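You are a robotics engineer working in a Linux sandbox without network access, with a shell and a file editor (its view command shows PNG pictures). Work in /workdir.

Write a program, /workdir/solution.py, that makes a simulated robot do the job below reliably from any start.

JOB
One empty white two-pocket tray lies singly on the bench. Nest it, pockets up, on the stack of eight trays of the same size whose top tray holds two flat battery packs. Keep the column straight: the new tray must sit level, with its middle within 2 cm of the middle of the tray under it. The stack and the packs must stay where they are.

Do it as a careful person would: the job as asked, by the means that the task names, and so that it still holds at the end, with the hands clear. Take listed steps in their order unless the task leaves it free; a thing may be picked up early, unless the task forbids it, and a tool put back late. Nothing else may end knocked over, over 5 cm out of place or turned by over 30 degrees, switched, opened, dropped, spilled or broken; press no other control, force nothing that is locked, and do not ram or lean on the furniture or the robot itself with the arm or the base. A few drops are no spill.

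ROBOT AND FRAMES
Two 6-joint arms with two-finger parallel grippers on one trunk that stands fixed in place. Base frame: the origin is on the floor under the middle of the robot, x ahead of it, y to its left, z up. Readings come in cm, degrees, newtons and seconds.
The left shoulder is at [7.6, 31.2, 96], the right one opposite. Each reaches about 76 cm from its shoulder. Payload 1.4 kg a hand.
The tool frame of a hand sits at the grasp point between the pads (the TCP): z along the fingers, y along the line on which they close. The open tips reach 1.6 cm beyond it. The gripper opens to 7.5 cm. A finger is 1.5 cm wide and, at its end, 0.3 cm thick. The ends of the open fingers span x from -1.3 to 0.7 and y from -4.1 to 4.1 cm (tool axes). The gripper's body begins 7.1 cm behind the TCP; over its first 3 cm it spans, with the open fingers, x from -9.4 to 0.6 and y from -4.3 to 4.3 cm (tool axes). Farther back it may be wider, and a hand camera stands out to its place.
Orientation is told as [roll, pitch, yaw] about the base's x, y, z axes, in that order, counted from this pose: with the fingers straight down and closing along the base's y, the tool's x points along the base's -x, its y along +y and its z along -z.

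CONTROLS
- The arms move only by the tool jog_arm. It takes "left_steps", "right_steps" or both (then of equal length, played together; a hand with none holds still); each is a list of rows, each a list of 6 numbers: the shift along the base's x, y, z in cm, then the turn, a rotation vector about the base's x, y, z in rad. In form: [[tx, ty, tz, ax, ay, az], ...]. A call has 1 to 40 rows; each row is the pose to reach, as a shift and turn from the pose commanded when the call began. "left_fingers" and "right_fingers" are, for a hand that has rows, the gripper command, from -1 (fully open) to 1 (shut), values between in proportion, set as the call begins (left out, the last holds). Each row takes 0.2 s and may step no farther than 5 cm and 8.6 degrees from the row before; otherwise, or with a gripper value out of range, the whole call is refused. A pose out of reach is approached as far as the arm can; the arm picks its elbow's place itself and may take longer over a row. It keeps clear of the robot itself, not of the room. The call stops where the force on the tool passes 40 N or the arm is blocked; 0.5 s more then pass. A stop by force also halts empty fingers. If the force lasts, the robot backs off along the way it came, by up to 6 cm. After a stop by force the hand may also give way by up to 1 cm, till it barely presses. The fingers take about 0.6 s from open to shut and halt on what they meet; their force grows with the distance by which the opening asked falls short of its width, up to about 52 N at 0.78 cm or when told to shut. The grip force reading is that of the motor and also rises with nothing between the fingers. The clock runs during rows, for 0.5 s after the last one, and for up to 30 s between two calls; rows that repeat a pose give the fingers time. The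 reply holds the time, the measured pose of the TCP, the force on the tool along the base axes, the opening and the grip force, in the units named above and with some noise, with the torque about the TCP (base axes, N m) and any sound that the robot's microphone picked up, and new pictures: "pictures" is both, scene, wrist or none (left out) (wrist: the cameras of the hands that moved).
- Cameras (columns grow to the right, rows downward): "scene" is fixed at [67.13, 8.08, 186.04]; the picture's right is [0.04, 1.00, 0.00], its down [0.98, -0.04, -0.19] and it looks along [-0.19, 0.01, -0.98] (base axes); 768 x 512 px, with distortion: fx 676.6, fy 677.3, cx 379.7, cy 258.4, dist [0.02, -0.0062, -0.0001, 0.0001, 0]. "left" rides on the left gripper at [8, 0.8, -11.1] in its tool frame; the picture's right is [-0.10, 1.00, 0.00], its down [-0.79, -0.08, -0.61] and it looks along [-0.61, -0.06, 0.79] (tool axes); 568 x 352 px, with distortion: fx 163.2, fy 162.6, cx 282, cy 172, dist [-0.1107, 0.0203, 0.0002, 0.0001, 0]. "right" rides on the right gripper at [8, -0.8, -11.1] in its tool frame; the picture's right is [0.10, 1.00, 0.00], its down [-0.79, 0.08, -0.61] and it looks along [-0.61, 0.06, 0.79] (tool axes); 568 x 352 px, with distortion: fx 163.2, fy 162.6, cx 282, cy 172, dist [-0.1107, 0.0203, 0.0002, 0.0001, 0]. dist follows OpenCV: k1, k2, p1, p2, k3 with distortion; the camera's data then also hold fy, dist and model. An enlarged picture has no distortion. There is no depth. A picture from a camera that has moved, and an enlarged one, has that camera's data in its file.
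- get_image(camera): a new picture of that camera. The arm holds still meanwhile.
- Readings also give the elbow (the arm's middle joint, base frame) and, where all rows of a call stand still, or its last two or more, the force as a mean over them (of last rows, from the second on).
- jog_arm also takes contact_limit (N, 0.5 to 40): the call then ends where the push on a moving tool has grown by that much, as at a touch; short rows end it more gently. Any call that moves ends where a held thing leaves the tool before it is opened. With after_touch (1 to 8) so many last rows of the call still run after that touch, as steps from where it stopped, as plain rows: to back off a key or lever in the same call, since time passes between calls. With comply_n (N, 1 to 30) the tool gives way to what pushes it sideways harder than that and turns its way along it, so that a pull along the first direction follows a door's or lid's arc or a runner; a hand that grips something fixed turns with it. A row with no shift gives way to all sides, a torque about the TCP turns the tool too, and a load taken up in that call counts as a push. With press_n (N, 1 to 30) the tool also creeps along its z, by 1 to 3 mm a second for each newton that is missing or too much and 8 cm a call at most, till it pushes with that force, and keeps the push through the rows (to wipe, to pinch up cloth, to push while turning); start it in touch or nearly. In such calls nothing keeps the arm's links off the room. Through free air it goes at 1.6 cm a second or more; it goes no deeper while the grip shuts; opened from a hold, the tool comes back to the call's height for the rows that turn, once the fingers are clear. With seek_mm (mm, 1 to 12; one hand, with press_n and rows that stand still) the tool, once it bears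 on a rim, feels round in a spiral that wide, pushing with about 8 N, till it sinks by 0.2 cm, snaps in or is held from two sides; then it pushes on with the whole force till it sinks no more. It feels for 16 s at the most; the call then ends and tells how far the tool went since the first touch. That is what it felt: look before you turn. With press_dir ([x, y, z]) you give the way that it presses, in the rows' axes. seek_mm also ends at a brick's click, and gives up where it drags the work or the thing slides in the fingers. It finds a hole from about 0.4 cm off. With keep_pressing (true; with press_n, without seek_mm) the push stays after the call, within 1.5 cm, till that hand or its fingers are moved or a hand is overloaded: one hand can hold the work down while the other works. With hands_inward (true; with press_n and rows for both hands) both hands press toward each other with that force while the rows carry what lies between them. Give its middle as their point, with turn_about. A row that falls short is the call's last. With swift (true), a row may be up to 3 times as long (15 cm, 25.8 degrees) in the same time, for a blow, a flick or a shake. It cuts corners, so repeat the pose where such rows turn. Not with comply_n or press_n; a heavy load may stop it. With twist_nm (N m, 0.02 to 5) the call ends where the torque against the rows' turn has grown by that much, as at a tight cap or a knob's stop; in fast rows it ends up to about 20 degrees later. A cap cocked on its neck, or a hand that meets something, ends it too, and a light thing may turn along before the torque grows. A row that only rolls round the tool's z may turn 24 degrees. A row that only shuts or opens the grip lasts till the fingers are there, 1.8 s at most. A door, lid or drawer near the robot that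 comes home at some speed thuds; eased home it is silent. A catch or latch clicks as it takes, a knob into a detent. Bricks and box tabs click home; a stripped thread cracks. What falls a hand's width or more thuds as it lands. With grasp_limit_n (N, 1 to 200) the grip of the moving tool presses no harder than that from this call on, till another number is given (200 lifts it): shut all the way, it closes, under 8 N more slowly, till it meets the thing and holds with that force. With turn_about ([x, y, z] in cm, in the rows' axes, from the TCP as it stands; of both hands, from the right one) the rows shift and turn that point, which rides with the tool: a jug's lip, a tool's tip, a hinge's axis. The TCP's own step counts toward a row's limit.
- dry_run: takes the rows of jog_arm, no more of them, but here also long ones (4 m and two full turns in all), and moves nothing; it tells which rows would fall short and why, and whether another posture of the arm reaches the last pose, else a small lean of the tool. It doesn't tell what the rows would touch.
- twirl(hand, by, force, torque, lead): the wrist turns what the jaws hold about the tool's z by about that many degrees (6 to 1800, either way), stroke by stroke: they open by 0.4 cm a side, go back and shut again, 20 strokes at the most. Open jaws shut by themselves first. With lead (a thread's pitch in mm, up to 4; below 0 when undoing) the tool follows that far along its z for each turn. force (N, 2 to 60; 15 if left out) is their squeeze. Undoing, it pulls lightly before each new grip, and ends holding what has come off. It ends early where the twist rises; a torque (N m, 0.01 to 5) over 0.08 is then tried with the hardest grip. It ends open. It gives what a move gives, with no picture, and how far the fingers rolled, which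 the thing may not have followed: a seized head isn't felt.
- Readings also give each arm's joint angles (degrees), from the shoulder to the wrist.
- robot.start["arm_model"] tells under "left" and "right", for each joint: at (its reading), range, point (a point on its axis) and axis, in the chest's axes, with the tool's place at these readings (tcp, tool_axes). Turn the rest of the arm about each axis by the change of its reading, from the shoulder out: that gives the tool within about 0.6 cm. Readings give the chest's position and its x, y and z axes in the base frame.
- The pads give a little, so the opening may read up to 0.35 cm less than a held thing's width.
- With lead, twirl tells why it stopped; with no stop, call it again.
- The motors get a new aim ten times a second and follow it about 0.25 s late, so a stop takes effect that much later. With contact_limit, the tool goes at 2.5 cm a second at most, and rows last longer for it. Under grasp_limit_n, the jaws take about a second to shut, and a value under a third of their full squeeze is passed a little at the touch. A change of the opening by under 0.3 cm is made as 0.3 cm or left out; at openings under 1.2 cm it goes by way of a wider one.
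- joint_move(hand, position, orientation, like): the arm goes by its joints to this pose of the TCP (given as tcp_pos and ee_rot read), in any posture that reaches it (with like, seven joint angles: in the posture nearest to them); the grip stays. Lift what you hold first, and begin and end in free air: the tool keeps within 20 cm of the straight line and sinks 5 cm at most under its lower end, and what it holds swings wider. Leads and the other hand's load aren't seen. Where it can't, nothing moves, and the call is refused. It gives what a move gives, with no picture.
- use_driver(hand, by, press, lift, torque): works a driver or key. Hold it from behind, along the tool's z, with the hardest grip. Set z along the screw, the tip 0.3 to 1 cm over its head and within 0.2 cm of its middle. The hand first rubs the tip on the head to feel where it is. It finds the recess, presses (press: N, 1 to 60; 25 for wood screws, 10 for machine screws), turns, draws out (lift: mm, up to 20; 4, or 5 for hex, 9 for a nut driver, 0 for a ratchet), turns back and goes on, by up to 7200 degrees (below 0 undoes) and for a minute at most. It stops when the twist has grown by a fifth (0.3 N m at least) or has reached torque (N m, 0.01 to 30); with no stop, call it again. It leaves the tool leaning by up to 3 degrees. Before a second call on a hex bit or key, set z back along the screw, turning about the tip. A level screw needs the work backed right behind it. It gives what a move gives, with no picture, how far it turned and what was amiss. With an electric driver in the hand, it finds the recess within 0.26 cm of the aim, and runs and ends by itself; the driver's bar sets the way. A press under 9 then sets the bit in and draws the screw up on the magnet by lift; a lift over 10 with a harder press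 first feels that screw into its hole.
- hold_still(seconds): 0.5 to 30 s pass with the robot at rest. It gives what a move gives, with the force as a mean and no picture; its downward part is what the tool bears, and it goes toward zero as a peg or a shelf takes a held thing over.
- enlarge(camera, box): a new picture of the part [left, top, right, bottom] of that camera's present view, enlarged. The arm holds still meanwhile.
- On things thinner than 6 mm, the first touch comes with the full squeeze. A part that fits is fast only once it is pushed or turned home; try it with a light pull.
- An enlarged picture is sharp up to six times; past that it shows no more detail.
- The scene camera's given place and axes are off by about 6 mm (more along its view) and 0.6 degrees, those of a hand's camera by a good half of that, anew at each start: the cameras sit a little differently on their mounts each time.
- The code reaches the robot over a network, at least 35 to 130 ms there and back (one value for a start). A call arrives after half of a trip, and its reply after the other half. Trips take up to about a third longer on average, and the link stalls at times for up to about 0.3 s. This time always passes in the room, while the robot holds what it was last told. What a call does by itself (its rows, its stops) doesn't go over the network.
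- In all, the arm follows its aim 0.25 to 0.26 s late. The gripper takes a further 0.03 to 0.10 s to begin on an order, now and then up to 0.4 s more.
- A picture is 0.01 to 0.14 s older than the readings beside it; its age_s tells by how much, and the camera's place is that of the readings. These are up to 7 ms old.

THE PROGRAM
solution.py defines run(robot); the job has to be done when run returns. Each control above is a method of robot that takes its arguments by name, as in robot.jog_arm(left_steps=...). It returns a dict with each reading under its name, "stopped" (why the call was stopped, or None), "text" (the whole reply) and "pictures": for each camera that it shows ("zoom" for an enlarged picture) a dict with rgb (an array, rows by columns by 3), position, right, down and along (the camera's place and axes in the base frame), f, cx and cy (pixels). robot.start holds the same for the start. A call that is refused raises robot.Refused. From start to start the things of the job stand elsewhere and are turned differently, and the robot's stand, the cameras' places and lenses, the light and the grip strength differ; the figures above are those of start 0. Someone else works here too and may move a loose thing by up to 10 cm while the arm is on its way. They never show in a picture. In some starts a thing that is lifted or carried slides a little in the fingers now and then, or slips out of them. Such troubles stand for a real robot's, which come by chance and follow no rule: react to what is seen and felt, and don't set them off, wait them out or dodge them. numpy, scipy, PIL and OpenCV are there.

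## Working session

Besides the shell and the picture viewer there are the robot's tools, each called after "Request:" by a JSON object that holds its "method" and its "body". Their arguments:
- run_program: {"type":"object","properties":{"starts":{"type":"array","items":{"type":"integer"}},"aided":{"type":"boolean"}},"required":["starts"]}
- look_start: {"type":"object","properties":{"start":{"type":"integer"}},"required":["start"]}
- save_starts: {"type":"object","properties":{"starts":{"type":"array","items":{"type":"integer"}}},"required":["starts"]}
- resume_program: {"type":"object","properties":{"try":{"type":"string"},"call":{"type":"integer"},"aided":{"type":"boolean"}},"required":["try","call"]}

Start 0 reads:
time: 0.0
left_tcp_pos: [25.03, 47.76, 102.78]
left_ee_rot: [0.6, 0.2, 0.1]
left_ft_force: [0.4, 0.2, 0.1]
left_torque: [0.01, 0.0, 0.01]
left_gripper_width: 7.49
left_grasp_force: 0.0
left_joint angles: [-36.8, 5.4, 0.0, 88.0, 86.3, 90.6, -36.7]
left_elbow: [9.62, 32.69, 122.29]
right_tcp_pos: [26.19, -7.78, 98.69]
right_ee_rot: [0.0, -0.2, 0.2]
right_ft_force: [-0.3, 0.6, -0.2]
right_torque: [0.03, 0.02, 0.03]
right_gripper_width: 7.49
right_grasp_force: 0.0
right_joint angles: [42.2, 12.9, 0.0, 88.6, 78.4, 90.1, 42.0]
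right_elbow: [11.79, -24.7, 121.68]
chest position: [0.0, -0.01, 96.0]
chest axes: [[1.0, 0.0, 0.0], [0.0, 1.0, 0.0], [0.0, 0.0, 1.0]]
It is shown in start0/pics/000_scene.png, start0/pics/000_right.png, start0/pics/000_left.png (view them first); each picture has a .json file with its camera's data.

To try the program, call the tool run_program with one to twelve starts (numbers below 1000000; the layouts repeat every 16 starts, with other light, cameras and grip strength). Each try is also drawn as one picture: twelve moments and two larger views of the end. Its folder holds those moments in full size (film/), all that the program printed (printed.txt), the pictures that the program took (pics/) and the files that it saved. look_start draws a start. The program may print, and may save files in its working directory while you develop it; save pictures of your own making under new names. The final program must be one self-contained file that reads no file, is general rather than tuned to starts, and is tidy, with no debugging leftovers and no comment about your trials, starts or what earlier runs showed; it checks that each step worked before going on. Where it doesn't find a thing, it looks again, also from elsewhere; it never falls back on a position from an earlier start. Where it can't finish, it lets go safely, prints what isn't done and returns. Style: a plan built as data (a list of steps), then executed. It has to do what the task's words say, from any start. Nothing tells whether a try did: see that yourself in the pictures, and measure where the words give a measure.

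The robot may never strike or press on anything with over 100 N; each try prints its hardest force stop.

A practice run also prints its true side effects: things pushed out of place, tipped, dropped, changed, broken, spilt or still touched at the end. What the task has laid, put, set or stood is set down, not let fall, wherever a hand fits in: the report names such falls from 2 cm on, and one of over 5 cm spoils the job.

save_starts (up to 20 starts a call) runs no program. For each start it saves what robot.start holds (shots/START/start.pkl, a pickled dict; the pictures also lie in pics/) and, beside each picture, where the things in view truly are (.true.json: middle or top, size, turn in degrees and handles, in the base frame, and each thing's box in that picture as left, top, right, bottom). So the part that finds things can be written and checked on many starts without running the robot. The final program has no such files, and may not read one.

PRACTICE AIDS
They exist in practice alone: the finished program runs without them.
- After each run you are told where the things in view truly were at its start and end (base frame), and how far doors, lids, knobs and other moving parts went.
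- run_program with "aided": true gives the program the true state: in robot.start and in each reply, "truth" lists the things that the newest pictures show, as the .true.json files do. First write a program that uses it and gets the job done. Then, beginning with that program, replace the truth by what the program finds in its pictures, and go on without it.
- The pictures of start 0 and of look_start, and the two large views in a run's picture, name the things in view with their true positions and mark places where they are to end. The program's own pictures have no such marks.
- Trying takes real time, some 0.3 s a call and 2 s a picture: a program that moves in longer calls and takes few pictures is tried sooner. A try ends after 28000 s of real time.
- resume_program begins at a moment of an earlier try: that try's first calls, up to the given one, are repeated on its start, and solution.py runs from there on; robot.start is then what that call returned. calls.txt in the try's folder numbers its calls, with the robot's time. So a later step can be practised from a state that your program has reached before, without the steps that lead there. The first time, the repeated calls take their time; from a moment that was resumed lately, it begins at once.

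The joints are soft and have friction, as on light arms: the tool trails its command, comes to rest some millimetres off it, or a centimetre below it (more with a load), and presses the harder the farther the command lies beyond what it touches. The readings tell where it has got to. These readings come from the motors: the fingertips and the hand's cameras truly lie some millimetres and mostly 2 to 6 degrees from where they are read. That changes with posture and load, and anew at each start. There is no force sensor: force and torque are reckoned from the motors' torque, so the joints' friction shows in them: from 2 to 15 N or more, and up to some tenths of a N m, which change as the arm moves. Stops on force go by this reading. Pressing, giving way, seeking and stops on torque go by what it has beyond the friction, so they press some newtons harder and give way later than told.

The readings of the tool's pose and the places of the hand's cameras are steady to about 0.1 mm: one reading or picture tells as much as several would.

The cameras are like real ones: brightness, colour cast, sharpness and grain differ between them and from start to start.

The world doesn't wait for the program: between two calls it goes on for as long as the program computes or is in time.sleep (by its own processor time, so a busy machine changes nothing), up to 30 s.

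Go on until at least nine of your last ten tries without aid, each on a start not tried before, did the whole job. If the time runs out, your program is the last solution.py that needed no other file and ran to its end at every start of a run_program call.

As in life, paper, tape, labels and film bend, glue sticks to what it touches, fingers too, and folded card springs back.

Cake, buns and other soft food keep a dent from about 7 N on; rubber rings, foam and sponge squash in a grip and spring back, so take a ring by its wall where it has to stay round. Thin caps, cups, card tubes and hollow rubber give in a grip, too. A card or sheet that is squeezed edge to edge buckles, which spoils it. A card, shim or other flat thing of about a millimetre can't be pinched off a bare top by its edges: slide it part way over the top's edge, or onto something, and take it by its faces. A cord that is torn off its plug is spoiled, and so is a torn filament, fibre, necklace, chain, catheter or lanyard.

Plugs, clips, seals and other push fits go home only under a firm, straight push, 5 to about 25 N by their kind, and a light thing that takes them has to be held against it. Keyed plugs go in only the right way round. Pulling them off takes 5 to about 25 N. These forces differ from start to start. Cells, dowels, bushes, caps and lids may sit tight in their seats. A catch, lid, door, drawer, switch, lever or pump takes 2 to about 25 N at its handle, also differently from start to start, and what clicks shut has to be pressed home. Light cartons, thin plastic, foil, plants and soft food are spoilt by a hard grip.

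```bash
cd /workdir; ls -laR . | head -50; cat start0/pics/*.json; nproc; python3 -V; python3 -c "import cv2, scipy, numpy; print(cv2.__version__, scipy.__version__, numpy.__version__)"
```

```text
.:
total 16
drwxr-xr-x  4 agent agent 4096 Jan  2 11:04 .
drwxr-xr-x 22 root  root  4096 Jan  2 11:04 ..
drwxr-xr-x  2 agent agent 4096 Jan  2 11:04 pics
drwxr-xr-x  3 agent agent 4096 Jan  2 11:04 start0

./pics:
total 8
drwxr-xr-x 2 agent agent 4096 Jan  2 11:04 .
drwxr-xr-x 4 agent agent 4096 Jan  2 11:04 ..

./start0:
total 12
drwxr-xr-x 3 agent agent 4096 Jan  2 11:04 .
drwxr-xr-x 4 agent agent 4096 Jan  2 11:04 ..
drwxr-xr-x 2 agent agent 4096 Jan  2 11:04 pics

./start0/pics:
total 1040
drwxr-xr-x 2 agent agent   4096 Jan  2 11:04 .
drwxr-xr-x 3 agent agent   4096 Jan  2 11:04 ..
-rw-r--r-- 1 agent agent    271 Jan  1  1970 000_left.json
-rw-r--r-- 1 agent agent 289810 Jan  1  1970 000_left.png
-rw-r--r-- 1 agent agent    275 Jan  1  1970 000_right.json
-rw-r--r-- 1 agent agent 273626 Jan  1  1970 000_right.png
-rw-r--r-- 1 agent agent    271 Jan  1  1970 000_scene.json
-rw-r--r-- 1 agent agent 476713 Jan  1  1970 000_scene.png
{"position": [17.1, 48.53, 114.0], "right": [0.0956, 0.9954, 0.01], "down": [0.7888, -0.0818, 0.6093], "along": [0.6072, -0.0503, -0.7929], "f": 163.2, "cx": 282.0, "cy": 172.0, "fy": 162.6, "dist": [-0.1107, 0.0203, 0.0002, 0.0001, 0], "model": "radial", "age_s": 0.016}{"position": [17.93, -8.69, 109.77], "right": [-0.1017, 0.9948, -0.0001], "down": [0.7848, 0.0804, 0.6145], "along": [0.6114, 0.0624, -0.7889], "f": 163.2, "cx": 282.0, "cy": 172.0, "fy": 162.6, "dist": [-0.1107, 0.0203, 0.0002, 0.0001, 0], "model": "radial", "age_s": 0.029}{"position": [67.13, 8.08, 186.04], "right": [0.0375, 0.9993, 0.0], "down": [0.9808, -0.0368, -0.1916], "along":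 [-0.1915, 0.0072, -0.9815], "f": 676.6, "cx": 379.7, "cy": 258.4, "fy": 677.3, "dist": [0.02, -0.0062, -0.0001, 0.0001, 0], "model": "radial", "age_s": 0.088}2
Python 3.13.15
4.12.0 1.16.1 2.3.5
```

View /workdir/start0/pics/000_scene.png

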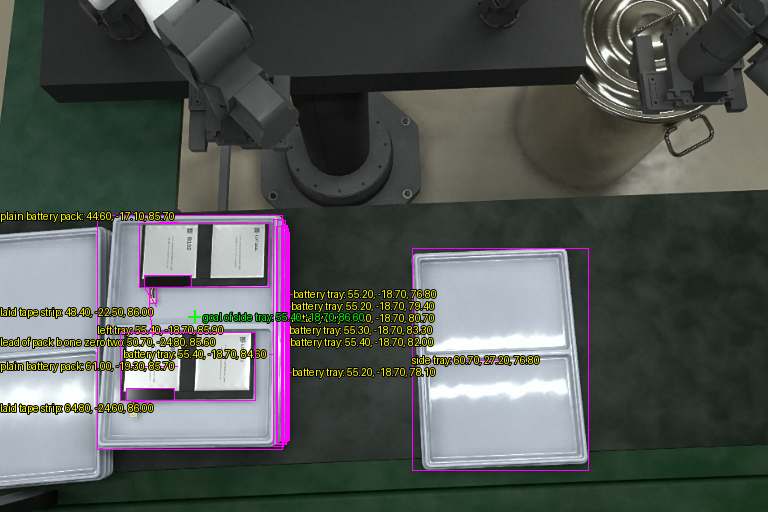

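View /workdir/start0/pics/000_right.png

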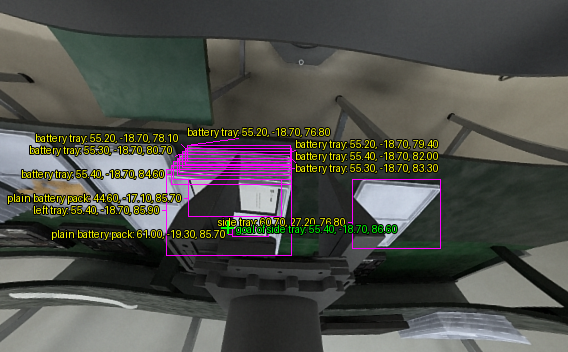

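View /workdir/start0/pics/000_left.png

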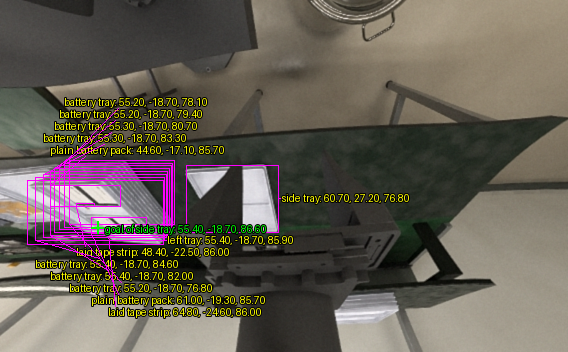

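Request:
{"method": "save_starts", "body": {"starts": [0,1,2,3,4,5,6,7,8,9,10,11,12,13,14,15]}}

```text
shots/0: start.pkl, pics/000_scene.true.json, pics/000_right.true.json, pics/000_left.true.json
shots/1: start.pkl, pics/000_scene.true.json, pics/000_right.true.json, pics/000_left.true.json
shots/2: start.pkl, pics/000_scene.true.json, pics/000_right.true.json, pics/000_left.true.json
shots/3: start.pkl, pics/000_scene.true.json, pics/000_right.true.json, pics/000_left.true.json
shots/4: start.pkl, pics/000_scene.true.json, pics/000_right.true.json, pics/000_left.true.json
shots/5: start.pkl, pics/000_scene.true.json, pics/000_right.true.json, pics/000_left.true.json
shots/6: start.pkl, pics/000_scene.true.json, pics/000_right.true.json, pics/000_left.true.json
shots/7: start.pkl, pics/000_scene.true.json, pics/000_right.true.json, pics/000_left.true.json
shots/8: start.pkl, pics/000_scene.true.json, pics/000_right.true.json, pics/000_left.true.json
shots/9: start.pkl, pics/000_scene.true.json, pics/000_right.true.json, pics/000_left.true.json
shots/10: start.pkl, pics/000_scene.true.json, pics/000_right.true.json, pics/000_left.true.json
shots/11: start.pkl, pics/000_scene.true.json, pics/000_right.true.json, pics/000_left.true.json
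shots/12: start.pkl, pics/000_scene.true.json, pics/000_right.true.json, pics/000_left.true.json
shots/13: start.pkl, pics/000_scene.true.json, pics/000_right.true.json, pics/000_left.true.json
shots/14: start.pkl, pics/000_scene.true.json, pics/000_right.true.json, pics/000_left.true.json
shots/15: start.pkl, pics/000_scene.true.json, pics/000_right.true.json, pics/000_left.true.json
```

```bash
cd /workdir; cat shots/0/pics/000_scene.true.json; echo; python3 -c "
import pickle, numpy as np
s=pickle.load(open('shots/0/start.pkl','rb'))
for k,v in s.items():
    if k=='pictures':
        for c,p in v.items(): print(c,{a:(b if a!='rgb' else b.shape) for a,b in p.items()})
    else: print(k,repr(v))
"
python3 -c "
from PIL import Image
for j in range(4):
    im=Image.new('RGB',(1536,1024))
    for i in range(4):
        im.paste(Image.open(f'shots/{j*4+i}/pics/000_scene.png'),((i%2)*768,(i//2)*512))
    im.save(f'pics/m{j}.png')
"
```

```text
{"time_s": 0.0, "things": [{"name": "side tray", "centre": [60.7, 27.2, 76.8], "size": [25.5, 34.0, 1.7], "yaw": -90.0, "tilt": 0, "foot_top_z": [76.0, 77.7], "box": [412, 248, 588, 470]}, {"name": "left tray", "centre": [55.4, -18.7, 85.9], "size": [25.5, 34.0, 1.7], "yaw": -92.0, "tilt": 0, "foot_top_z": [85.1, 86.8], "box": [97, 215, 282, 449]}, {"name": "plain battery pack", "centre": [44.6, -17.1, 85.7], "size": [19.0, 9.5, 0.6], "yaw": -92.0, "tilt": 0, "foot_top_z": [85.4, 85.9], "box": [139, 223, 269, 287]}, {"name": "laid tape strip", "centre": [48.4, -22.5, 86.0], "size": [6.8, 1.6, 0.0], "yaw": -92.0, "tilt": 0, "foot_top_z": [85.9, 86.0], "box": [144, 275, 191, 287]}, {"name": "lead of pack b one zero two", "centre": [50.7, -24.8, 85.6], "moves": "turns", "axis": [-0.03, -1.0, 0.0], "pivot": [49.2, -24.7, 85.7], "now": -0.8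, "shut_open": [0.0, 90.0], "box": [149, 287, 156, 303]}, {"name": "battery tray", "centre": [55.4, -18.7, 84.6], "size": [25.5, 34.0, 1.7], "yaw": -92.0, "tilt": 0, "foot_top_z": [83.8, 85.5], "box": [273, 219, 283, 446]}, {"name": "battery tray", "centre": [55.3, -18.7, 83.3], "size": [25.5, 34.0, 1.7], "yaw": -92.0, "tilt": 0, "foot_top_z": [82.5, 84.2], "box": [277, 220, 285, 443]}, {"name": "battery tray", "centre": [55.4, -18.7, 82.0], "size": [25.5, 34.0, 1.7], "yaw": -92.0, "tilt": 0, "foot_top_z": [81.2, 82.9], "box": [276, 226, 286, 444]}, {"name": "battery tray", "centre": [55.3, -18.7, 80.7], "size": [25.5, 34.0, 1.7], "yaw": -92.0, "tilt": 0, "foot_top_z": [79.9, 81.6], "box": [281, 225, 287, 440]}, {"name": "battery tray", "centre": [55.2, -18.7, 79.4], "size": [25.5, 34.0, 1.7], "yaw": -91.0, "tilt": 0, "foot_top_z": [78.6, 80.3], "box": [281, 227, 287, 441]}, {"name": "battery tray", "centre": [55.2, -18.7, 78.1], "size": [25.5, 34.0, 1.7], "yaw": -92.0, "tilt": 0, "foot_top_z": [77.3, 79.0], "box": [283, 228, 288, 439]}, {"name": "battery tray", "centre": [55.2, -18.7, 76.8], "size": [25.5, 34.0, 1.7], "yaw": -92.0, "tilt": 0, "foot_top_z": [76.0, 77.7], "box": [282, 232, 289, 440]}, {"name": "plain battery pack", "centre": [61.0, -19.3, 85.7], "size": [19.0, 9.5, 0.6], "yaw": -92.0, "tilt": 0, "foot_top_z": [85.4, 85.9], "box": [120, 332, 255, 400]}, {"name": "laid tape strip", "centre": [64.8, -24.6, 86.0], "size": [6.8, 1.6, 0.0], "yaw": -92.0, "tilt": 0, "foot_top_z": [85.9, 86.0], "box": [126, 388, 174, 400]}]}
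stopped None
text 'time: 0.0\nleft_tcp_pos: [25.03, 47.76, 102.78]\nleft_ee_rot: [0.6, 0.2, 0.1]\nleft_ft_force: [0.4, 0.2, 0.1]\nleft_torque: [0.01, 0.0, 0.01]\nleft_gripper_width: 7.49\nleft_grasp_force: 0.0\nleft_joint angles: [-36.8, 5.4, 0.0, 88.0, 86.3, 90.6, -36.7]\nleft_elbow: [9.62, 32.69, 122.29]\nright_tcp_pos: [26.19, -7.78, 98.69]\nright_ee_rot: [0.0, -0.2, 0.2]\nright_ft_force: [-0.3, 0.6, -0.2]\nright_torque: [0.03, 0.02, 0.03]\nright_gripper_width: 7.49\nright_grasp_force: 0.0\nright_joint angles: [42.2, 12.9, 0.0, 88.6, 78.4, 90.1, 42.0]\nright_elbow: [11.79, -24.7, 121.68]\nchest position: [0.0, -0.01, 96.0]\nchest axes: [[1.0, 0.0, 0.0], [0.0, 1.0, 0.0], [0.0, 0.0, 1.0]]'
time 0.0
left_tcp_pos [25.03, 47.76, 102.78]
left_ee_rot [0.6, 0.2, 0.1]
left_ft_force [0.4, 0.2, 0.1]
left_torque [0.01, 0.0, 0.01]
left_gripper_width 7.49
left_grasp_force 0.0
left_joint angles [-36.8, 5.4, 0.0, 88.0, 86.3, 90.6, -36.7]
left_elbow [9.62, 32.69, 122.29]
right_tcp_pos [26.19, -7.78, 98.69]
right_ee_rot [0.0, -0.2, 0.2]
right_ft_force [-0.3, 0.6, -0.2]
right_torque [0.03, 0.02, 0.03]
right_gripper_width 7.49
right_grasp_force 0.0
right_joint angles [42.2, 12.9, 0.0, 88.6, 78.4, 90.1, 42.0]
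right_elbow [11.79, -24.7, 121.68]
chest position [0.0, -0.01, 96.0]
chest axes [[1.0, 0.0, 0.0], [0.0, 1.0, 0.0], [0.0, 0.0, 1.0]]
scene {'position': array([ 67.13,   8.08, 186.04]), 'right': array([0.0375, 0.9993, 0.    ]), 'down': array([ 0.9808, -0.0368, -0.1916]), 'along': array([-0.1915,  0.0072, -0.9815]), 'f': 676.6, 'cx': 379.7, 'cy': 258.4, 'fy': 677.3, 'dist': array([ 0.02  , -0.0062, -0.0001,  0.0001,  0.    ]), 'model': 'radial', 'age_s': 0.088, 'rgb': (512, 768, 3)}
right {'position': array([ 17.93,  -8.69, 109.77]), 'right': array([-1.017e-01,  9.948e-01, -1.000e-04]), 'down': array([0.7848, 0.0804, 0.6145]), 'along': array([ 0.6114,  0.0624, -0.7889]), 'f': 163.2, 'cx': 282.0, 'cy': 172.0, 'fy': 162.6, 'dist': array([-1.107e-01,  2.030e-02,  2.000e-04,  1.000e-04,  0.000e+00]), 'model': 'radial', 'age_s': 0.029, 'rgb': (352, 568, 3)}
left {'position': array([ 17.1 ,  48.53, 114.  ]), 'right': array([0.0956, 0.9954, 0.01  ]), 'down': array([ 0.7888, -0.0818,  0.6093]), 'along': array([ 0.6072, -0.0503, -0.7929]), 'f': 163.2, 'cx': 282.0, 'cy': 172.0, 'fy': 162.6, 'dist': array([-1.107e-01,  2.030e-02,  2.000e-04,  1.000e-04,  0.000e+00]), 'model': 'radial', 'age_s': 0.016, 'rgb': (352, 568, 3)}
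arm_model {'left': {'at': [-36.8, 5.41, 0.0, 88.04, 86.33, 90.57, -36.75], 'range': [[-148.0, 173.0], [-88.0, 118.0], [0.0, 0.0], [2.0, 175.0], [-88.0, 88.0], [2.0, 178.0], [-118.0, 118.0]], 'point': [[6.0, 30.0, -4.09], [7.6, 31.2, 0.0], [7.6, 31.2, 0.0], [9.59, 32.69, 26.28], [29.47, 47.55, 30.8], [32.65, 49.94, 23.41], [29.48, 47.61, 19.87]], 'axis': [[0.0, 0.0, -1.0], [-0.5991, 0.8007, 0.0], [0.0, 0.0, 0.0], [-0.5991, 0.8007, 0.0], [-0.5991, 0.8007, 0.0], [0.8007, 0.5991, 0.0039], [0.0028, -0.0103, 0.9999]], 'slides': [False, False, False, False, False, False, False], 'tcp': [25.04, 47.74, 6.78], 'tool_axes': [[-1.0, -0.001, 0.0028], [-0.001, 0.9999, 0.0103], [-0.0028, 0.0103, -0.9999]]}, 'right': {'at': [42.19, 12.88, 0.0, 88.6, 78.38, 90.11, 41.98], 'range': [[-148.0, 173.0], [-88.0, 118.0], [0.0, 0.0], [2.0, 175.0], [-88.0, 88.0], [2.0, 178.0], [-118.0, 118.0]], 'point': [[6.0, -30.0, -4.09], [7.48, -28.66, 0.0], [7.48, -28.66, 0.0], [11.84, -24.7, 25.74], [30.52, -7.78, 26.74], [33.46, -5.11, 19.35], [30.54, -7.77, 15.81]], 'axis': [[0.0, 0.0, 1.0], [-0.6716, 0.741, 0.0], [0.0, 0.0, 0.0], [-0.6716, 0.741, 0.0], [-0.6716, 0.741, 0.0], [-0.741, -0.6716, -0.0023], [0.003, 0.0001, -1.0]], 'slides': [False, False, False, False, False, False, False], 'tcp': [26.18, -7.78, 2.69], 'tool_axes': [[-1.0, -0.0036, -0.003], [-0.0036, 1.0, 0.0001], [0.003, 0.0001, -1.0]]}}
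```

View /workdir/pics/m0.png

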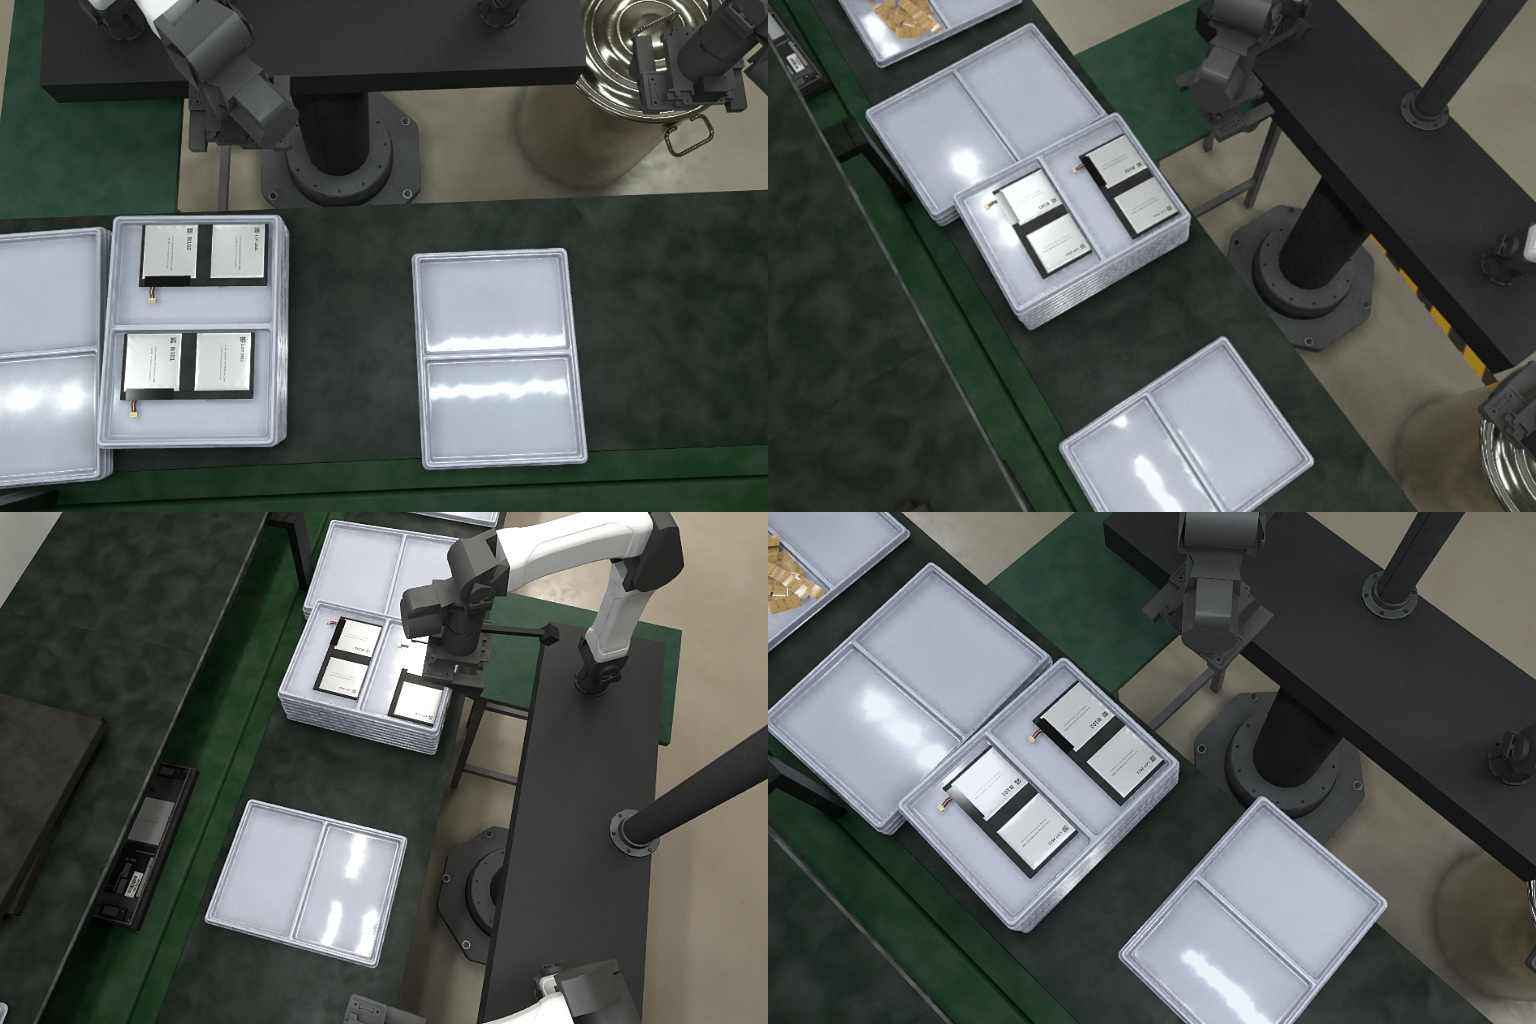

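View /workdir/pics/m1.png

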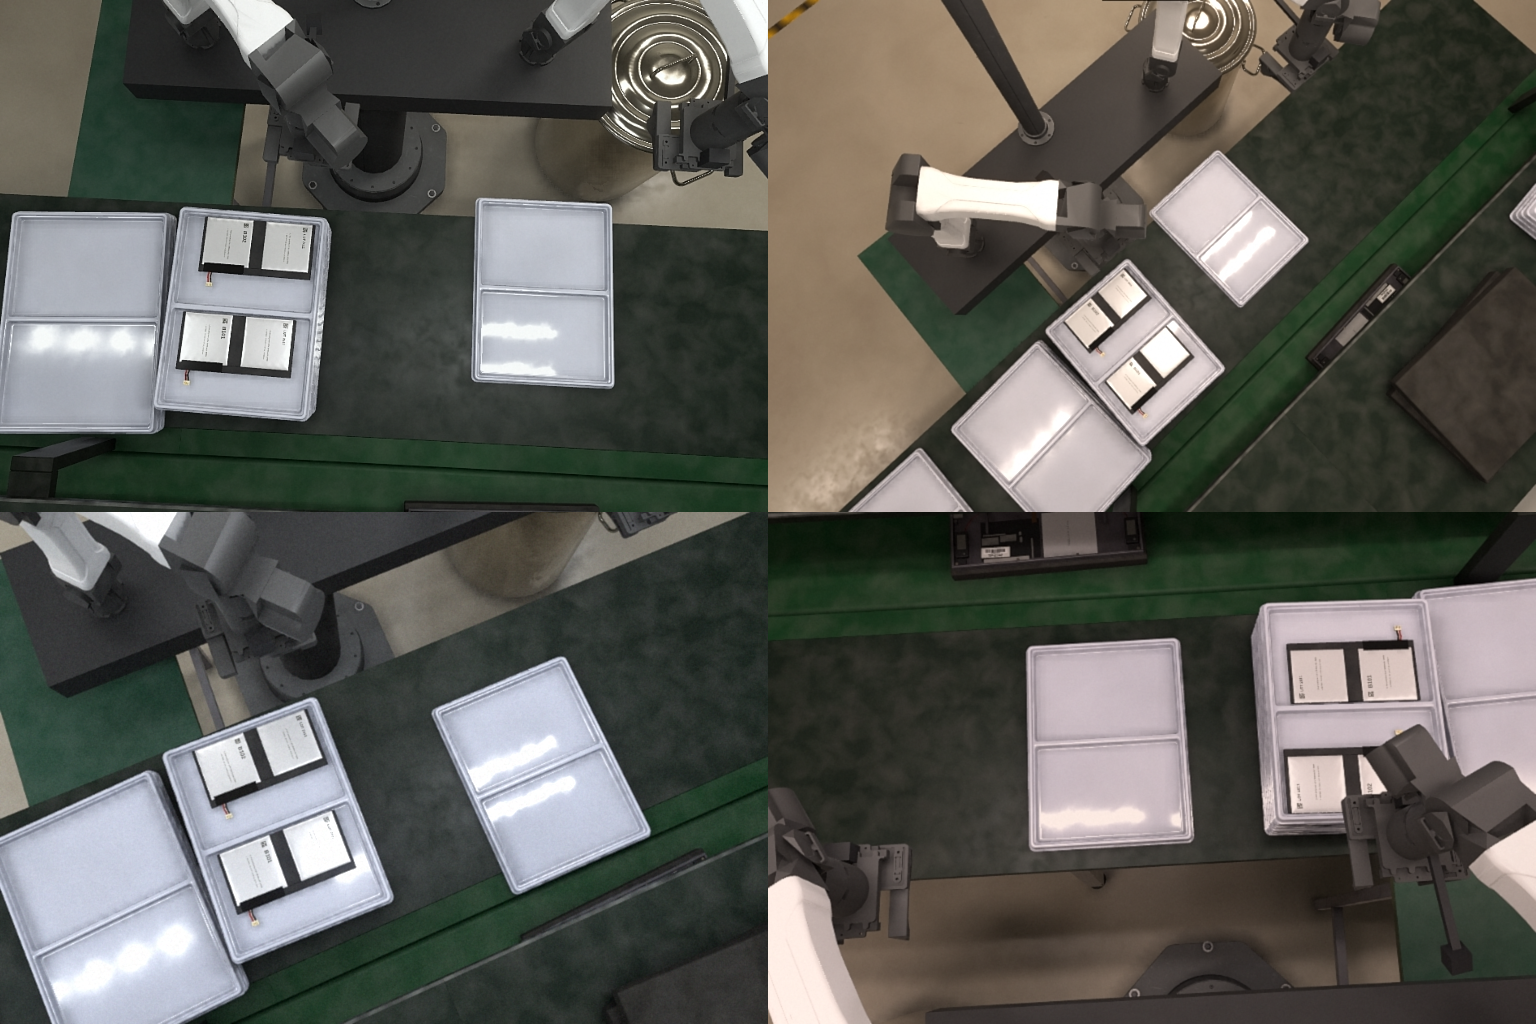

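View /workdir/pics/m2.png

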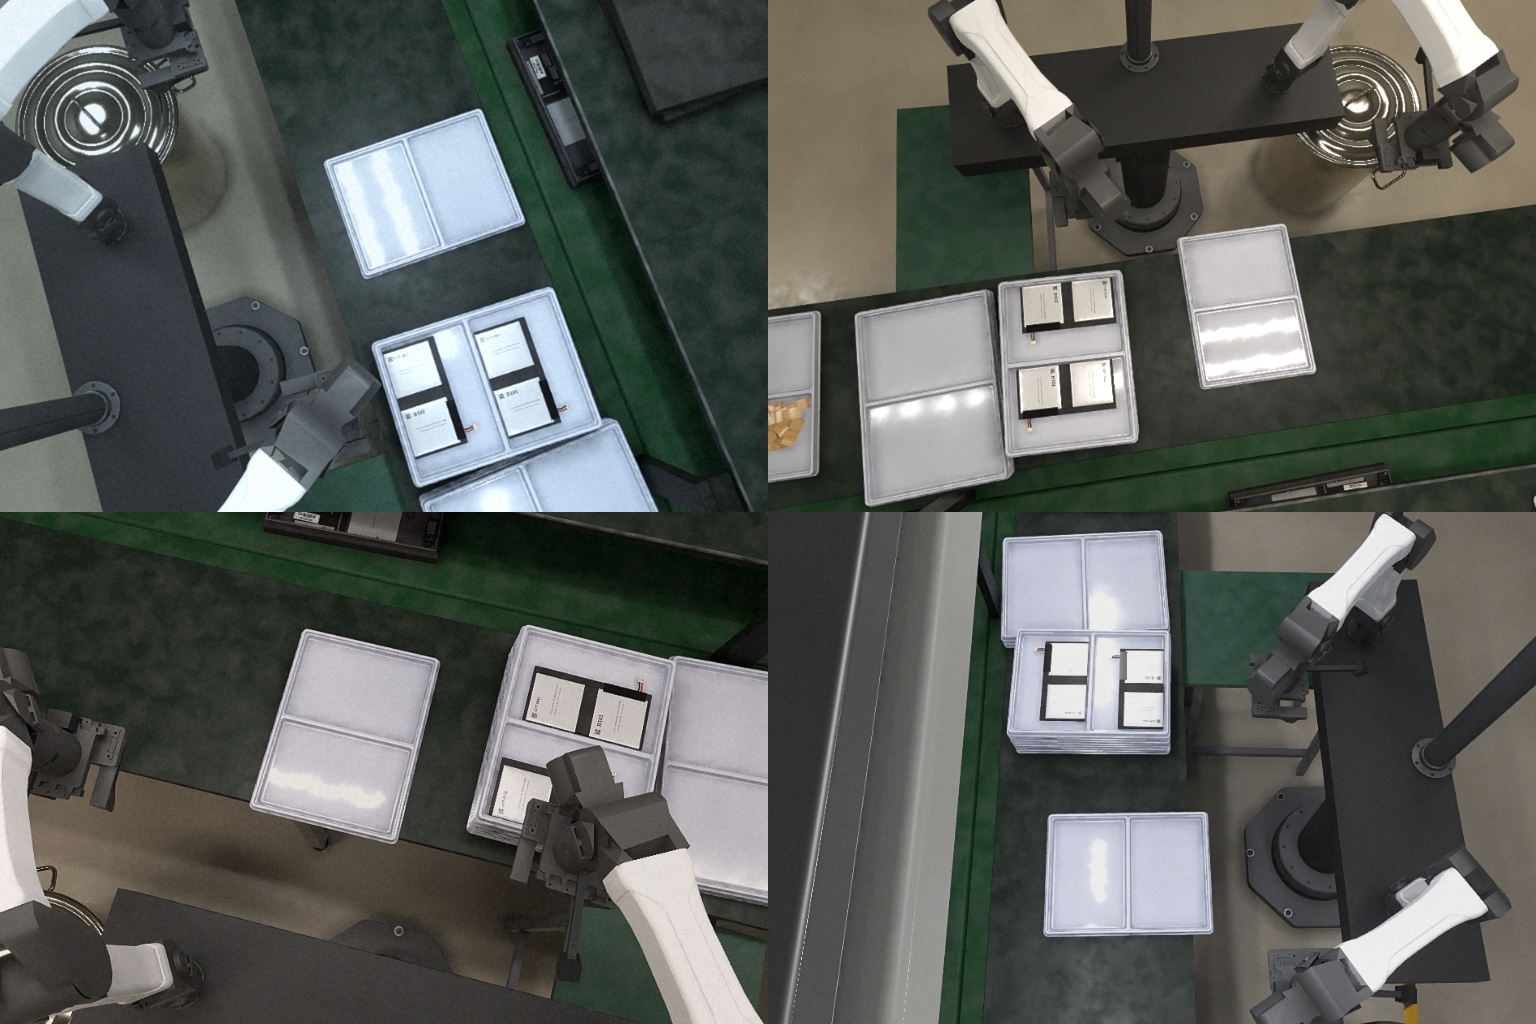

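View /workdir/pics/m3.png

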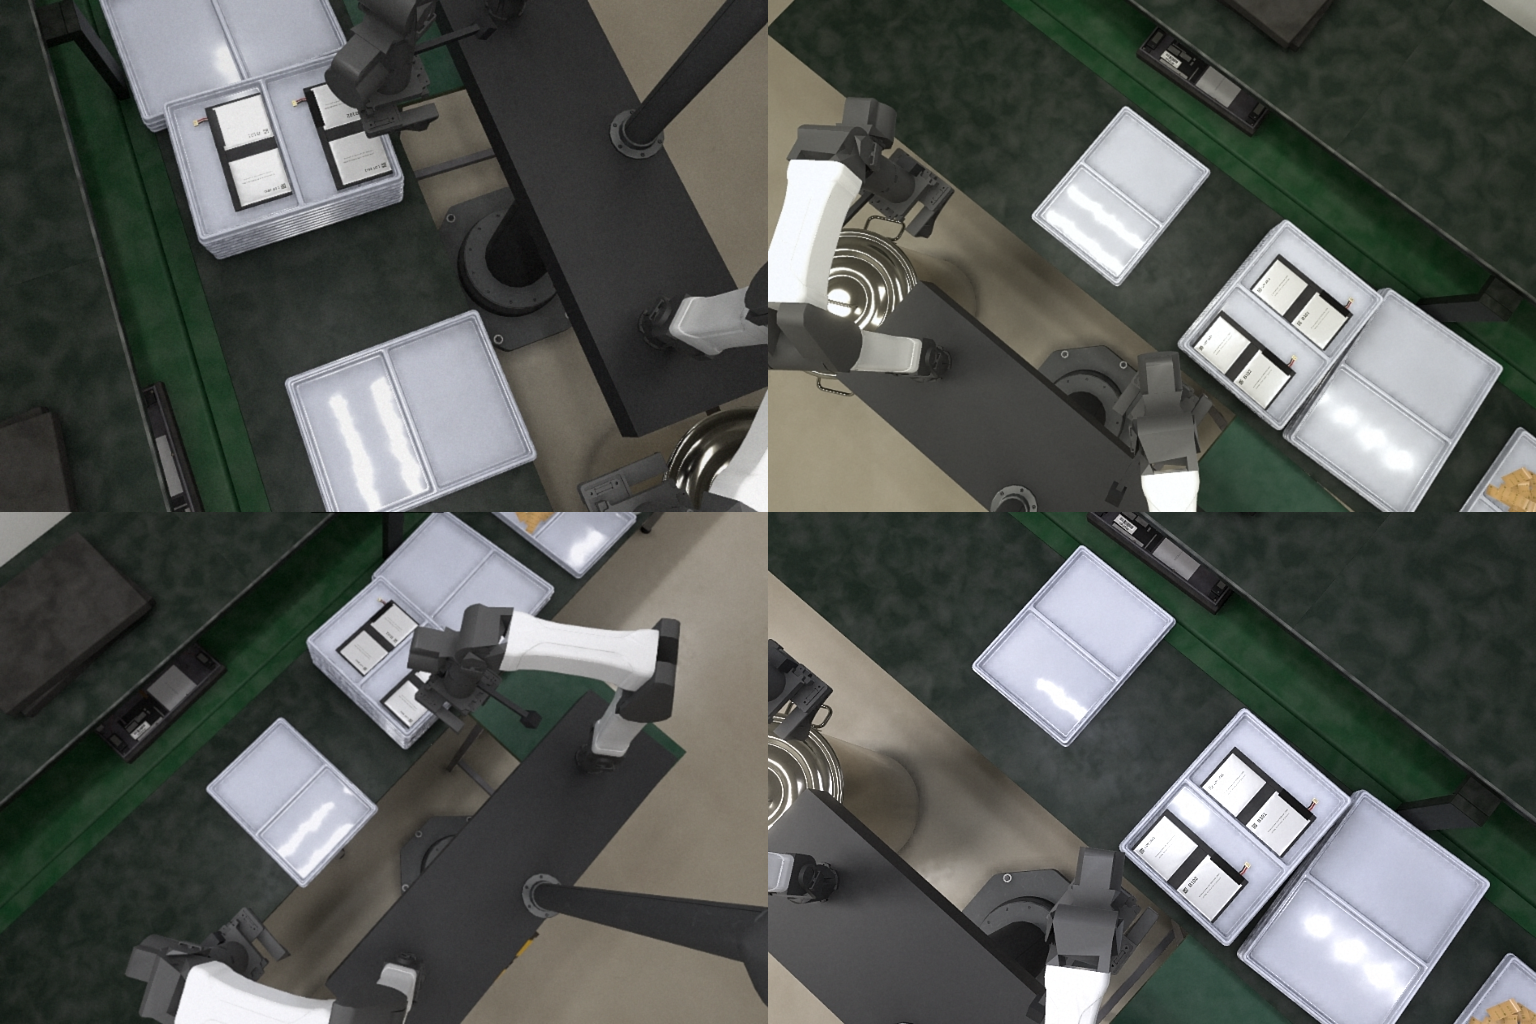

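```bash
cd /workdir; python3 -c "
import pickle, json, numpy as np
for i in range(16):
    s=pickle.load(open(f'shots/{i}/start.pkl','rb'))
    T={}
    for c in ['scene','left','right']:
        for t in json.load(open(f'shots/{i}/pics/000_{c}.true.json'))['things']:
            T.setdefault(t['name'],t)
    p=s['pictures']['scene']
    print(i,[ (n,T[n]['centre'],T[n]['yaw']) for n in ['side tray','left tray']], T['side tray']['size'], 'cam',p['position'],p['f'],'L',s['left_tcp_pos'],'R',s['right_tcp_pos'], s['chest position'])
    print('    ',[n for n in T if n not in ('side tray','left tray','plain battery pack','laid tape strip','battery tray')])
"
```

```text
0 [('side tray', [60.7, 27.2, 76.8], -90.0), ('left tray', [55.4, -18.7, 85.9], -92.0)] [25.5, 34.0, 1.7] cam [ 67.13   8.08 186.04] 676.6 L [25.03, 47.76, 102.78] R [26.19, -7.78, 98.69] [0.0, -0.01, 96.0]
     ['lead of pack b one zero two']
1 [('side tray', [66.0, 25.6, 76.8], -90.0), ('left tray', [60.4, -18.7, 85.9], -92.0)] [25.5, 34.0, 1.7] cam [ 75.95  28.2  182.95] 609.7 L [25.49, 47.37, 98.67] R [30.52, -13.28, 98.69] [-0.01, 0.02, 96.0]
     ['lead of pack b one zero two']
2 [('side tray', [52.0, 21.0, 76.8], -90.0), ('left tray', [50.4, -23.7, 85.9], -92.0)] [25.5, 34.0, 1.7] cam [ 32.77  35.5  178.32] 522.0 L [26.47, 45.66, 98.23] R [29.13, -16.21, 100.68] [-0.0, 0.0, 95.99]
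     ['lead of pack b one zero two', 'lead of pack b one zero one']
3 [('side tray', [48.4, 18.3, 76.8], -90.0), ('left tray', [55.4, -18.7, 85.9], -92.0)] [25.5, 34.0, 1.7] cam [ 64.35  12.02 184.22] 684.1 L [26.42, 46.29, 101.13] R [24.53, -11.74, 103.32] [-0.01, -0.01, 96.0]
     ['lead of pack b one zero two']
4 [('side tray', [48.4, 33.9, 76.8], -90.0), ('left tray', [55.4, -18.7, 85.9], -92.0)] [25.5, 34.0, 1.7] cam [ 61.37   4.19 185.88] 600.2 L [23.88, 49.49, 98.53] R [26.54, -6.6, 98.65] [0.02, 0.02, 96.0]
     ['lead of pack b one zero two']
5 [('side tray', [44.7, 19.7, 76.8], -90.0), ('left tray', [50.4, -18.7, 85.9], -92.0)] [25.5, 34.0, 1.7] cam [ 46.97 -11.76 184.1 ] 423.3 L [26.17, 46.67, 98.44] R [25.77, -8.51, 98.67] [-0.01, -0.01, 95.99]
     ['lead of pack b one zero two', 'lead of pack b one zero one']
6 [('side tray', [58.2, 24.6, 76.8], -90.0), ('left tray', [50.4, -18.7, 85.9], -92.0)] [25.5, 34.0, 1.7] cam [ 62.96  -7.9  183.41] 642.9 L [25.37, 47.37, 98.45] R [25.41, -9.88, 102.21] [-0.01, 0.0, 95.99]
     ['lead of pack b one zero two', 'lead of pack b one zero one']
7 [('side tray', [55.1, 18.2, 76.8], -90.0), ('left tray', [55.4, -18.7, 85.9], -92.0)] [25.5, 34.0, 1.7] cam [ 24.58  11.99 181.54] 684.1 L [26.34, 46.2, 98.54] R [29.23, -16.15, 98.64] [-0.0, 0.0, 96.0]
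     ['lead of pack b one zero two', 'lead of pack b one zero one']
8 [('side tray', [63.4, 19.3, 76.8], -90.0), ('left tray', [60.4, -18.7, 85.9], -92.0)] [25.5, 34.0, 1.7] cam [ 46.13  -5.89 186.4 ] 564.9 L [26.02, 46.2, 102.48] R [30.67, -12.83, 98.66] [0.0, -0.0, 96.01]
     ['lead of pack b one zero two']
9 [('side tray', [53.5, 15.6, 76.8], -90.0), ('left tray', [60.4, -23.7, 85.9], -92.0)] [25.5, 34.0, 1.7] cam [ 64.16  -8.65 186.26] 491.5 L [27.42, 44.9, 98.5] R [29.75, -14.53, 98.64] [-0.0, -0.0, 96.01]
     ['lead of pack b one zero two']
10 [('side tray', [50.6, 17.8, 76.8], -90.0), ('left tray', [55.4, -18.7, 85.9], -92.0)] [25.5, 34.0, 1.7] cam [ 18.85   4.7  180.53] 634.3 L [26.49, 46.2, 98.56] R [29.42, -15.44, 98.69] [0.0, 0.01, 96.01]
     ['lead of pack b one zero two', 'lead of pack b one zero one']
11 [('side tray', [57.9, 20.5, 76.8], -90.0), ('left tray', [65.4, -18.7, 85.9], -92.0)] [25.5, 34.0, 1.7] cam [ 53.95  50.59 215.35] 684.1 L [25.97, 46.4, 102.25] R [25.84, -8.27, 98.66] [0.01, -0.0, 96.0]
     ['lead of pack b one zero two']
12 [('side tray', [46.0, 29.3, 76.8], -90.0), ('left tray', [50.4, -18.7, 85.9], -92.0)] [25.5, 34.0, 1.7] cam [ 51.97  28.67 183.58] 643.7 L [24.19, 48.15, 103.19] R [30.96, -12.39, 98.67] [0.01, -0.01, 96.0]
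     ['lead of pack b one zero two', 'lead of pack b one zero one']
13 [('side tray', [57.2, 24.8, 76.8], -90.0), ('left tray', [55.4, -18.7, 85.9], -92.0)] [25.5, 34.0, 1.7] cam [ 37.96   2.45 184.5 ] 488.1 L [25.35, 47.36, 98.75] R [25.98, -8.63, 98.61] [-0.0, -0.0, 96.01]
     ['lead of pack b one zero two']
14 [('side tray', [50.3, 22.1, 76.8], -90.0), ('left tray', [55.4, -18.7, 85.9], -92.0)] [25.5, 34.0, 1.7] cam [ 23.98  18.79 180.66] 431.0 L [25.5, 46.77, 98.44] R [30.79, -13.14, 101.06] [0.0, -0.01, 96.02]
     ['lead of pack b one zero one']
15 [('side tray', [68.5, 27.7, 76.8], -90.0), ('left tray', [60.4, -18.7, 85.9], -92.0)] [25.5, 34.0, 1.7] cam [ 48.48 -10.33 187.01] 575.5 L [25.13, 47.68, 98.48] R [31.5, -11.21, 98.72] [0.01, -0.01, 96.02]
     ['lead of pack b one zero two']
```

```bash
cd /workdir; cat > solution.py <<'EOF'
import numpy as np
def run(robot):
    robot.enlarge(camera='scene', box=[400,235,496,299])
    robot.enlarge(camera='scene', box=[400,325,496,389])
    robot.enlarge(camera='scene', box=[220,400,316,464])
    robot.enlarge(camera='right', box=[160,130,310,230])
    r=robot.jog_arm(left_steps=[[10*k/8,-20*k/8,-18*k/8,0,0,0] for k in range(1,9)],pictures='both')
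    print(r['text'])
    robot.enlarge(camera='left', box=[200,110,360,210])
    r=robot.dry_run(left_steps=[[30,0,0,0,0,0]])
    print(r)
EOF
```

```text
(no output)
```

Request:
{"method": "run_program", "body": {"starts": [0], "aided": true}}

```text
start 0: the program ran to its end; ended at 3 s after 7 calls; force stops 0; side effects: none; picture: runs/002_start0/film.png
truly, at the start (base frame, cm): side tray middle [60.7, 27.2, 76.8], turned -90.0 degrees; left tray middle [55.4, -18.7, 85.9], turned -92.0 degrees; plain battery pack middle [44.6, -17.1, 85.7], turned -92.0 degrees; laid tape strip middle [48.4, -22.5, 86.0], turned -92.0 degrees; lead of pack b one zero two middle [50.7, -24.8, 85.6], turned to -0.8 degrees (shut 0.0, open 90.0); battery tray middle [55.4, -18.7, 84.6], turned -92.0 degrees; battery tray middle [55.3, -18.7, 83.3], turned -92.0 degrees; battery tray middle [55.4, -18.7, 82.0], turned -92.0 degrees; battery tray middle [55.3, -18.7, 80.7], turned -92.0 degrees; battery tray middle [55.2, -18.7, 79.4], turned -91.0 degrees; battery tray middle [55.2, -18.7, 78.1], turned -92.0 degrees; battery tray middle [55.2, -18.7, 76.8], turned -92.0 degrees; plain battery pack middle [61.0, -19.3, 85.7], turned -92.0 degrees; laid tape strip middle [64.8, -24.6, 86.0], turned -92.0 degrees
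truly, at the end (base frame, cm): side tray middle [60.7, 27.2, 76.8], turned -90.0 degrees; left tray middle [55.4, -18.7, 85.9], turned -92.0 degrees; plain battery pack middle [44.6, -17.1, 85.7], turned -92.0 degrees; laid tape strip middle [48.4, -22.5, 86.0], turned -92.0 degrees; lead of pack b one zero two middle [50.7, -24.8, 85.6], turned to -0.8 degrees (shut 0.0, open 90.0); battery tray middle [55.4, -18.7, 84.6], turned -92.0 degrees; battery tray middle [55.3, -18.7, 83.3], turned -92.0 degrees; battery tray middle [55.4, -18.7, 82.0], turned -92.0 degrees; battery tray middle [55.3, -18.7, 80.7], turned -92.0 degrees; battery tray middle [55.2, -18.7, 79.4], turned -91.0 degrees; battery tray middle [55.2, -18.7, 78.1], turned -92.0 degrees; battery tray middle [55.2, -18.7, 76.8], turned -92.0 degrees; plain battery pack middle [61.0, -19.3, 85.7], turned -92.0 degrees; laid tape strip middle [64.8, -24.6, 86.0], turned -92.0 degrees
truly, parts that move: lead of pack b one zero two turns from 0 (shut) to 90 (open) degrees: -0.8 at the start, -0.8 to -0.8 on the way, -0.8 at the end
tool's z of: [130.0, -120.0]
chest position: [0.0, -0.01, 96.0]
chest axes: [[1.0, 0.0, 0.0], [0.0, 1.0, 0.0], [0.0, 0.0, 1.0]]
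{'stopped': None, 'text': 'left hand would fall short: row 1 (row 1: joint 4 at its end (1 is at the shoulder); short by 11.4 cm and 0.0 degrees; no clear posture reaches the last pose from here)', 'left hand would fall short': 'row 1 (row 1: joint 4 at its end (1 is at the shoulder); short by 11.4 cm and 0.0 degrees; no clear posture reaches the last pose from here)', 'truth': [{'name': 'side tray', 'centre': [60.7, 27.2, 76.8], 'size': [25.5, 34.0, 1.7], 'yaw': -90.0, 'tilt': 0, 'foot_top_z': [76.0, 77.7]}, {'name': 'left tray', 'centre': [55.4, -18.7, 85.9], 'size': [25.5, 34.0, 1.7], 'yaw': -92.0, 'tilt': 0, 'foot_top_z': [85.1, 86.8]}, {'name': 'plain battery pack', 'centre': [44.6, -17.1, 85.7], 'size': [19.0, 9.5, 0.6], 'yaw': -92.0, 'tilt': 0, 'foot_top_z': [85.4, 85.9]}, {'name': 'laid tape strip', 'centre': [48.4, -22.5, 86.0], 'size': [6.8, 1.6, 0.0], 'yaw': -92.0, 'tilt': 0, 'foot_top_z': [85.9, 86.0]}, {'name': 'lead of pack b one zero two', 'centre': [50.7, -24.8, 85.6], 'moves': 'turns', 'axis': [-0.03, -1.0, 0.0], 'pivot': [49.2, -24.7, 85.7], 'now': -0.8, 'shut_open': [0.0, 90.0]}, {'name': 'battery tray', 'centre': [55.4, -18.7, 84.6], 'size': [25.5, 34.0, 1.7], 'yaw': -92.0, 'tilt': 0, 'foot_top_z': [83.8, 85.5]}, {'name': 'battery tray', 'centre': [55.3, -18.7, 83.3], 'size': [25.5, 34.0, 1.7], 'yaw': -92.0, 'tilt': 0, 'foot_top_z': [82.5, 84.2]}, {'name': 'battery tray', 'centre': [55.4, -18.7, 82.0], 'size': [25.5, 34.0, 1.7], 'yaw': -92.0, 'tilt': 0, 'foot_top_z': [81.2, 82.9]}, {'name': 'battery tray', 'centre': [55.3, -18.7, 80.7], 'size': [25.5, 34.0, 1.7], 'yaw': -92.0, 'tilt': 0, 'foot_top_z': [79.9, 81.6]}, {'name': 'battery tray', 'centre': [55.2, -18.7, 79.4], 'size': [25.5, 34.0, 1.7], 'yaw': -91.0, 'tilt': 0, 'foot_top_z': [78.6, 80.3]},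 {'name': 'battery tray', 'centre': [55.2, -18.7, 78.1], 'size': [25.5, 34.0, 1.7], 'yaw': -92.0, 'tilt': 0, 'foot_top_z': [77.3, 79.0]}, {'name': 'battery tray', 'centre': [55.2, -18.7, 76.8], 'size': [25.5, 34.0, 1.7], 'yaw': -92.0, 'tilt': 0, 'foot_top_z': [76.0, 77.7]}, {'name': 'plain battery pack', 'centre': [61.0, -19.3, 85.7], 'size': [19.0, 9.5, 0.6], 'yaw': -92.0, 'tilt': 0, 'foot_top_z': [85.4, 85.9]}, {'name': 'laid tape strip', 'centre': [64.8, -24.6, 86.0], 'size': [6.8, 1.6, 0.0], 'yaw': -92.0, 'tilt': 0, 'foot_top_z': [85.9, 86.0]}], 'pictures': {}}
```

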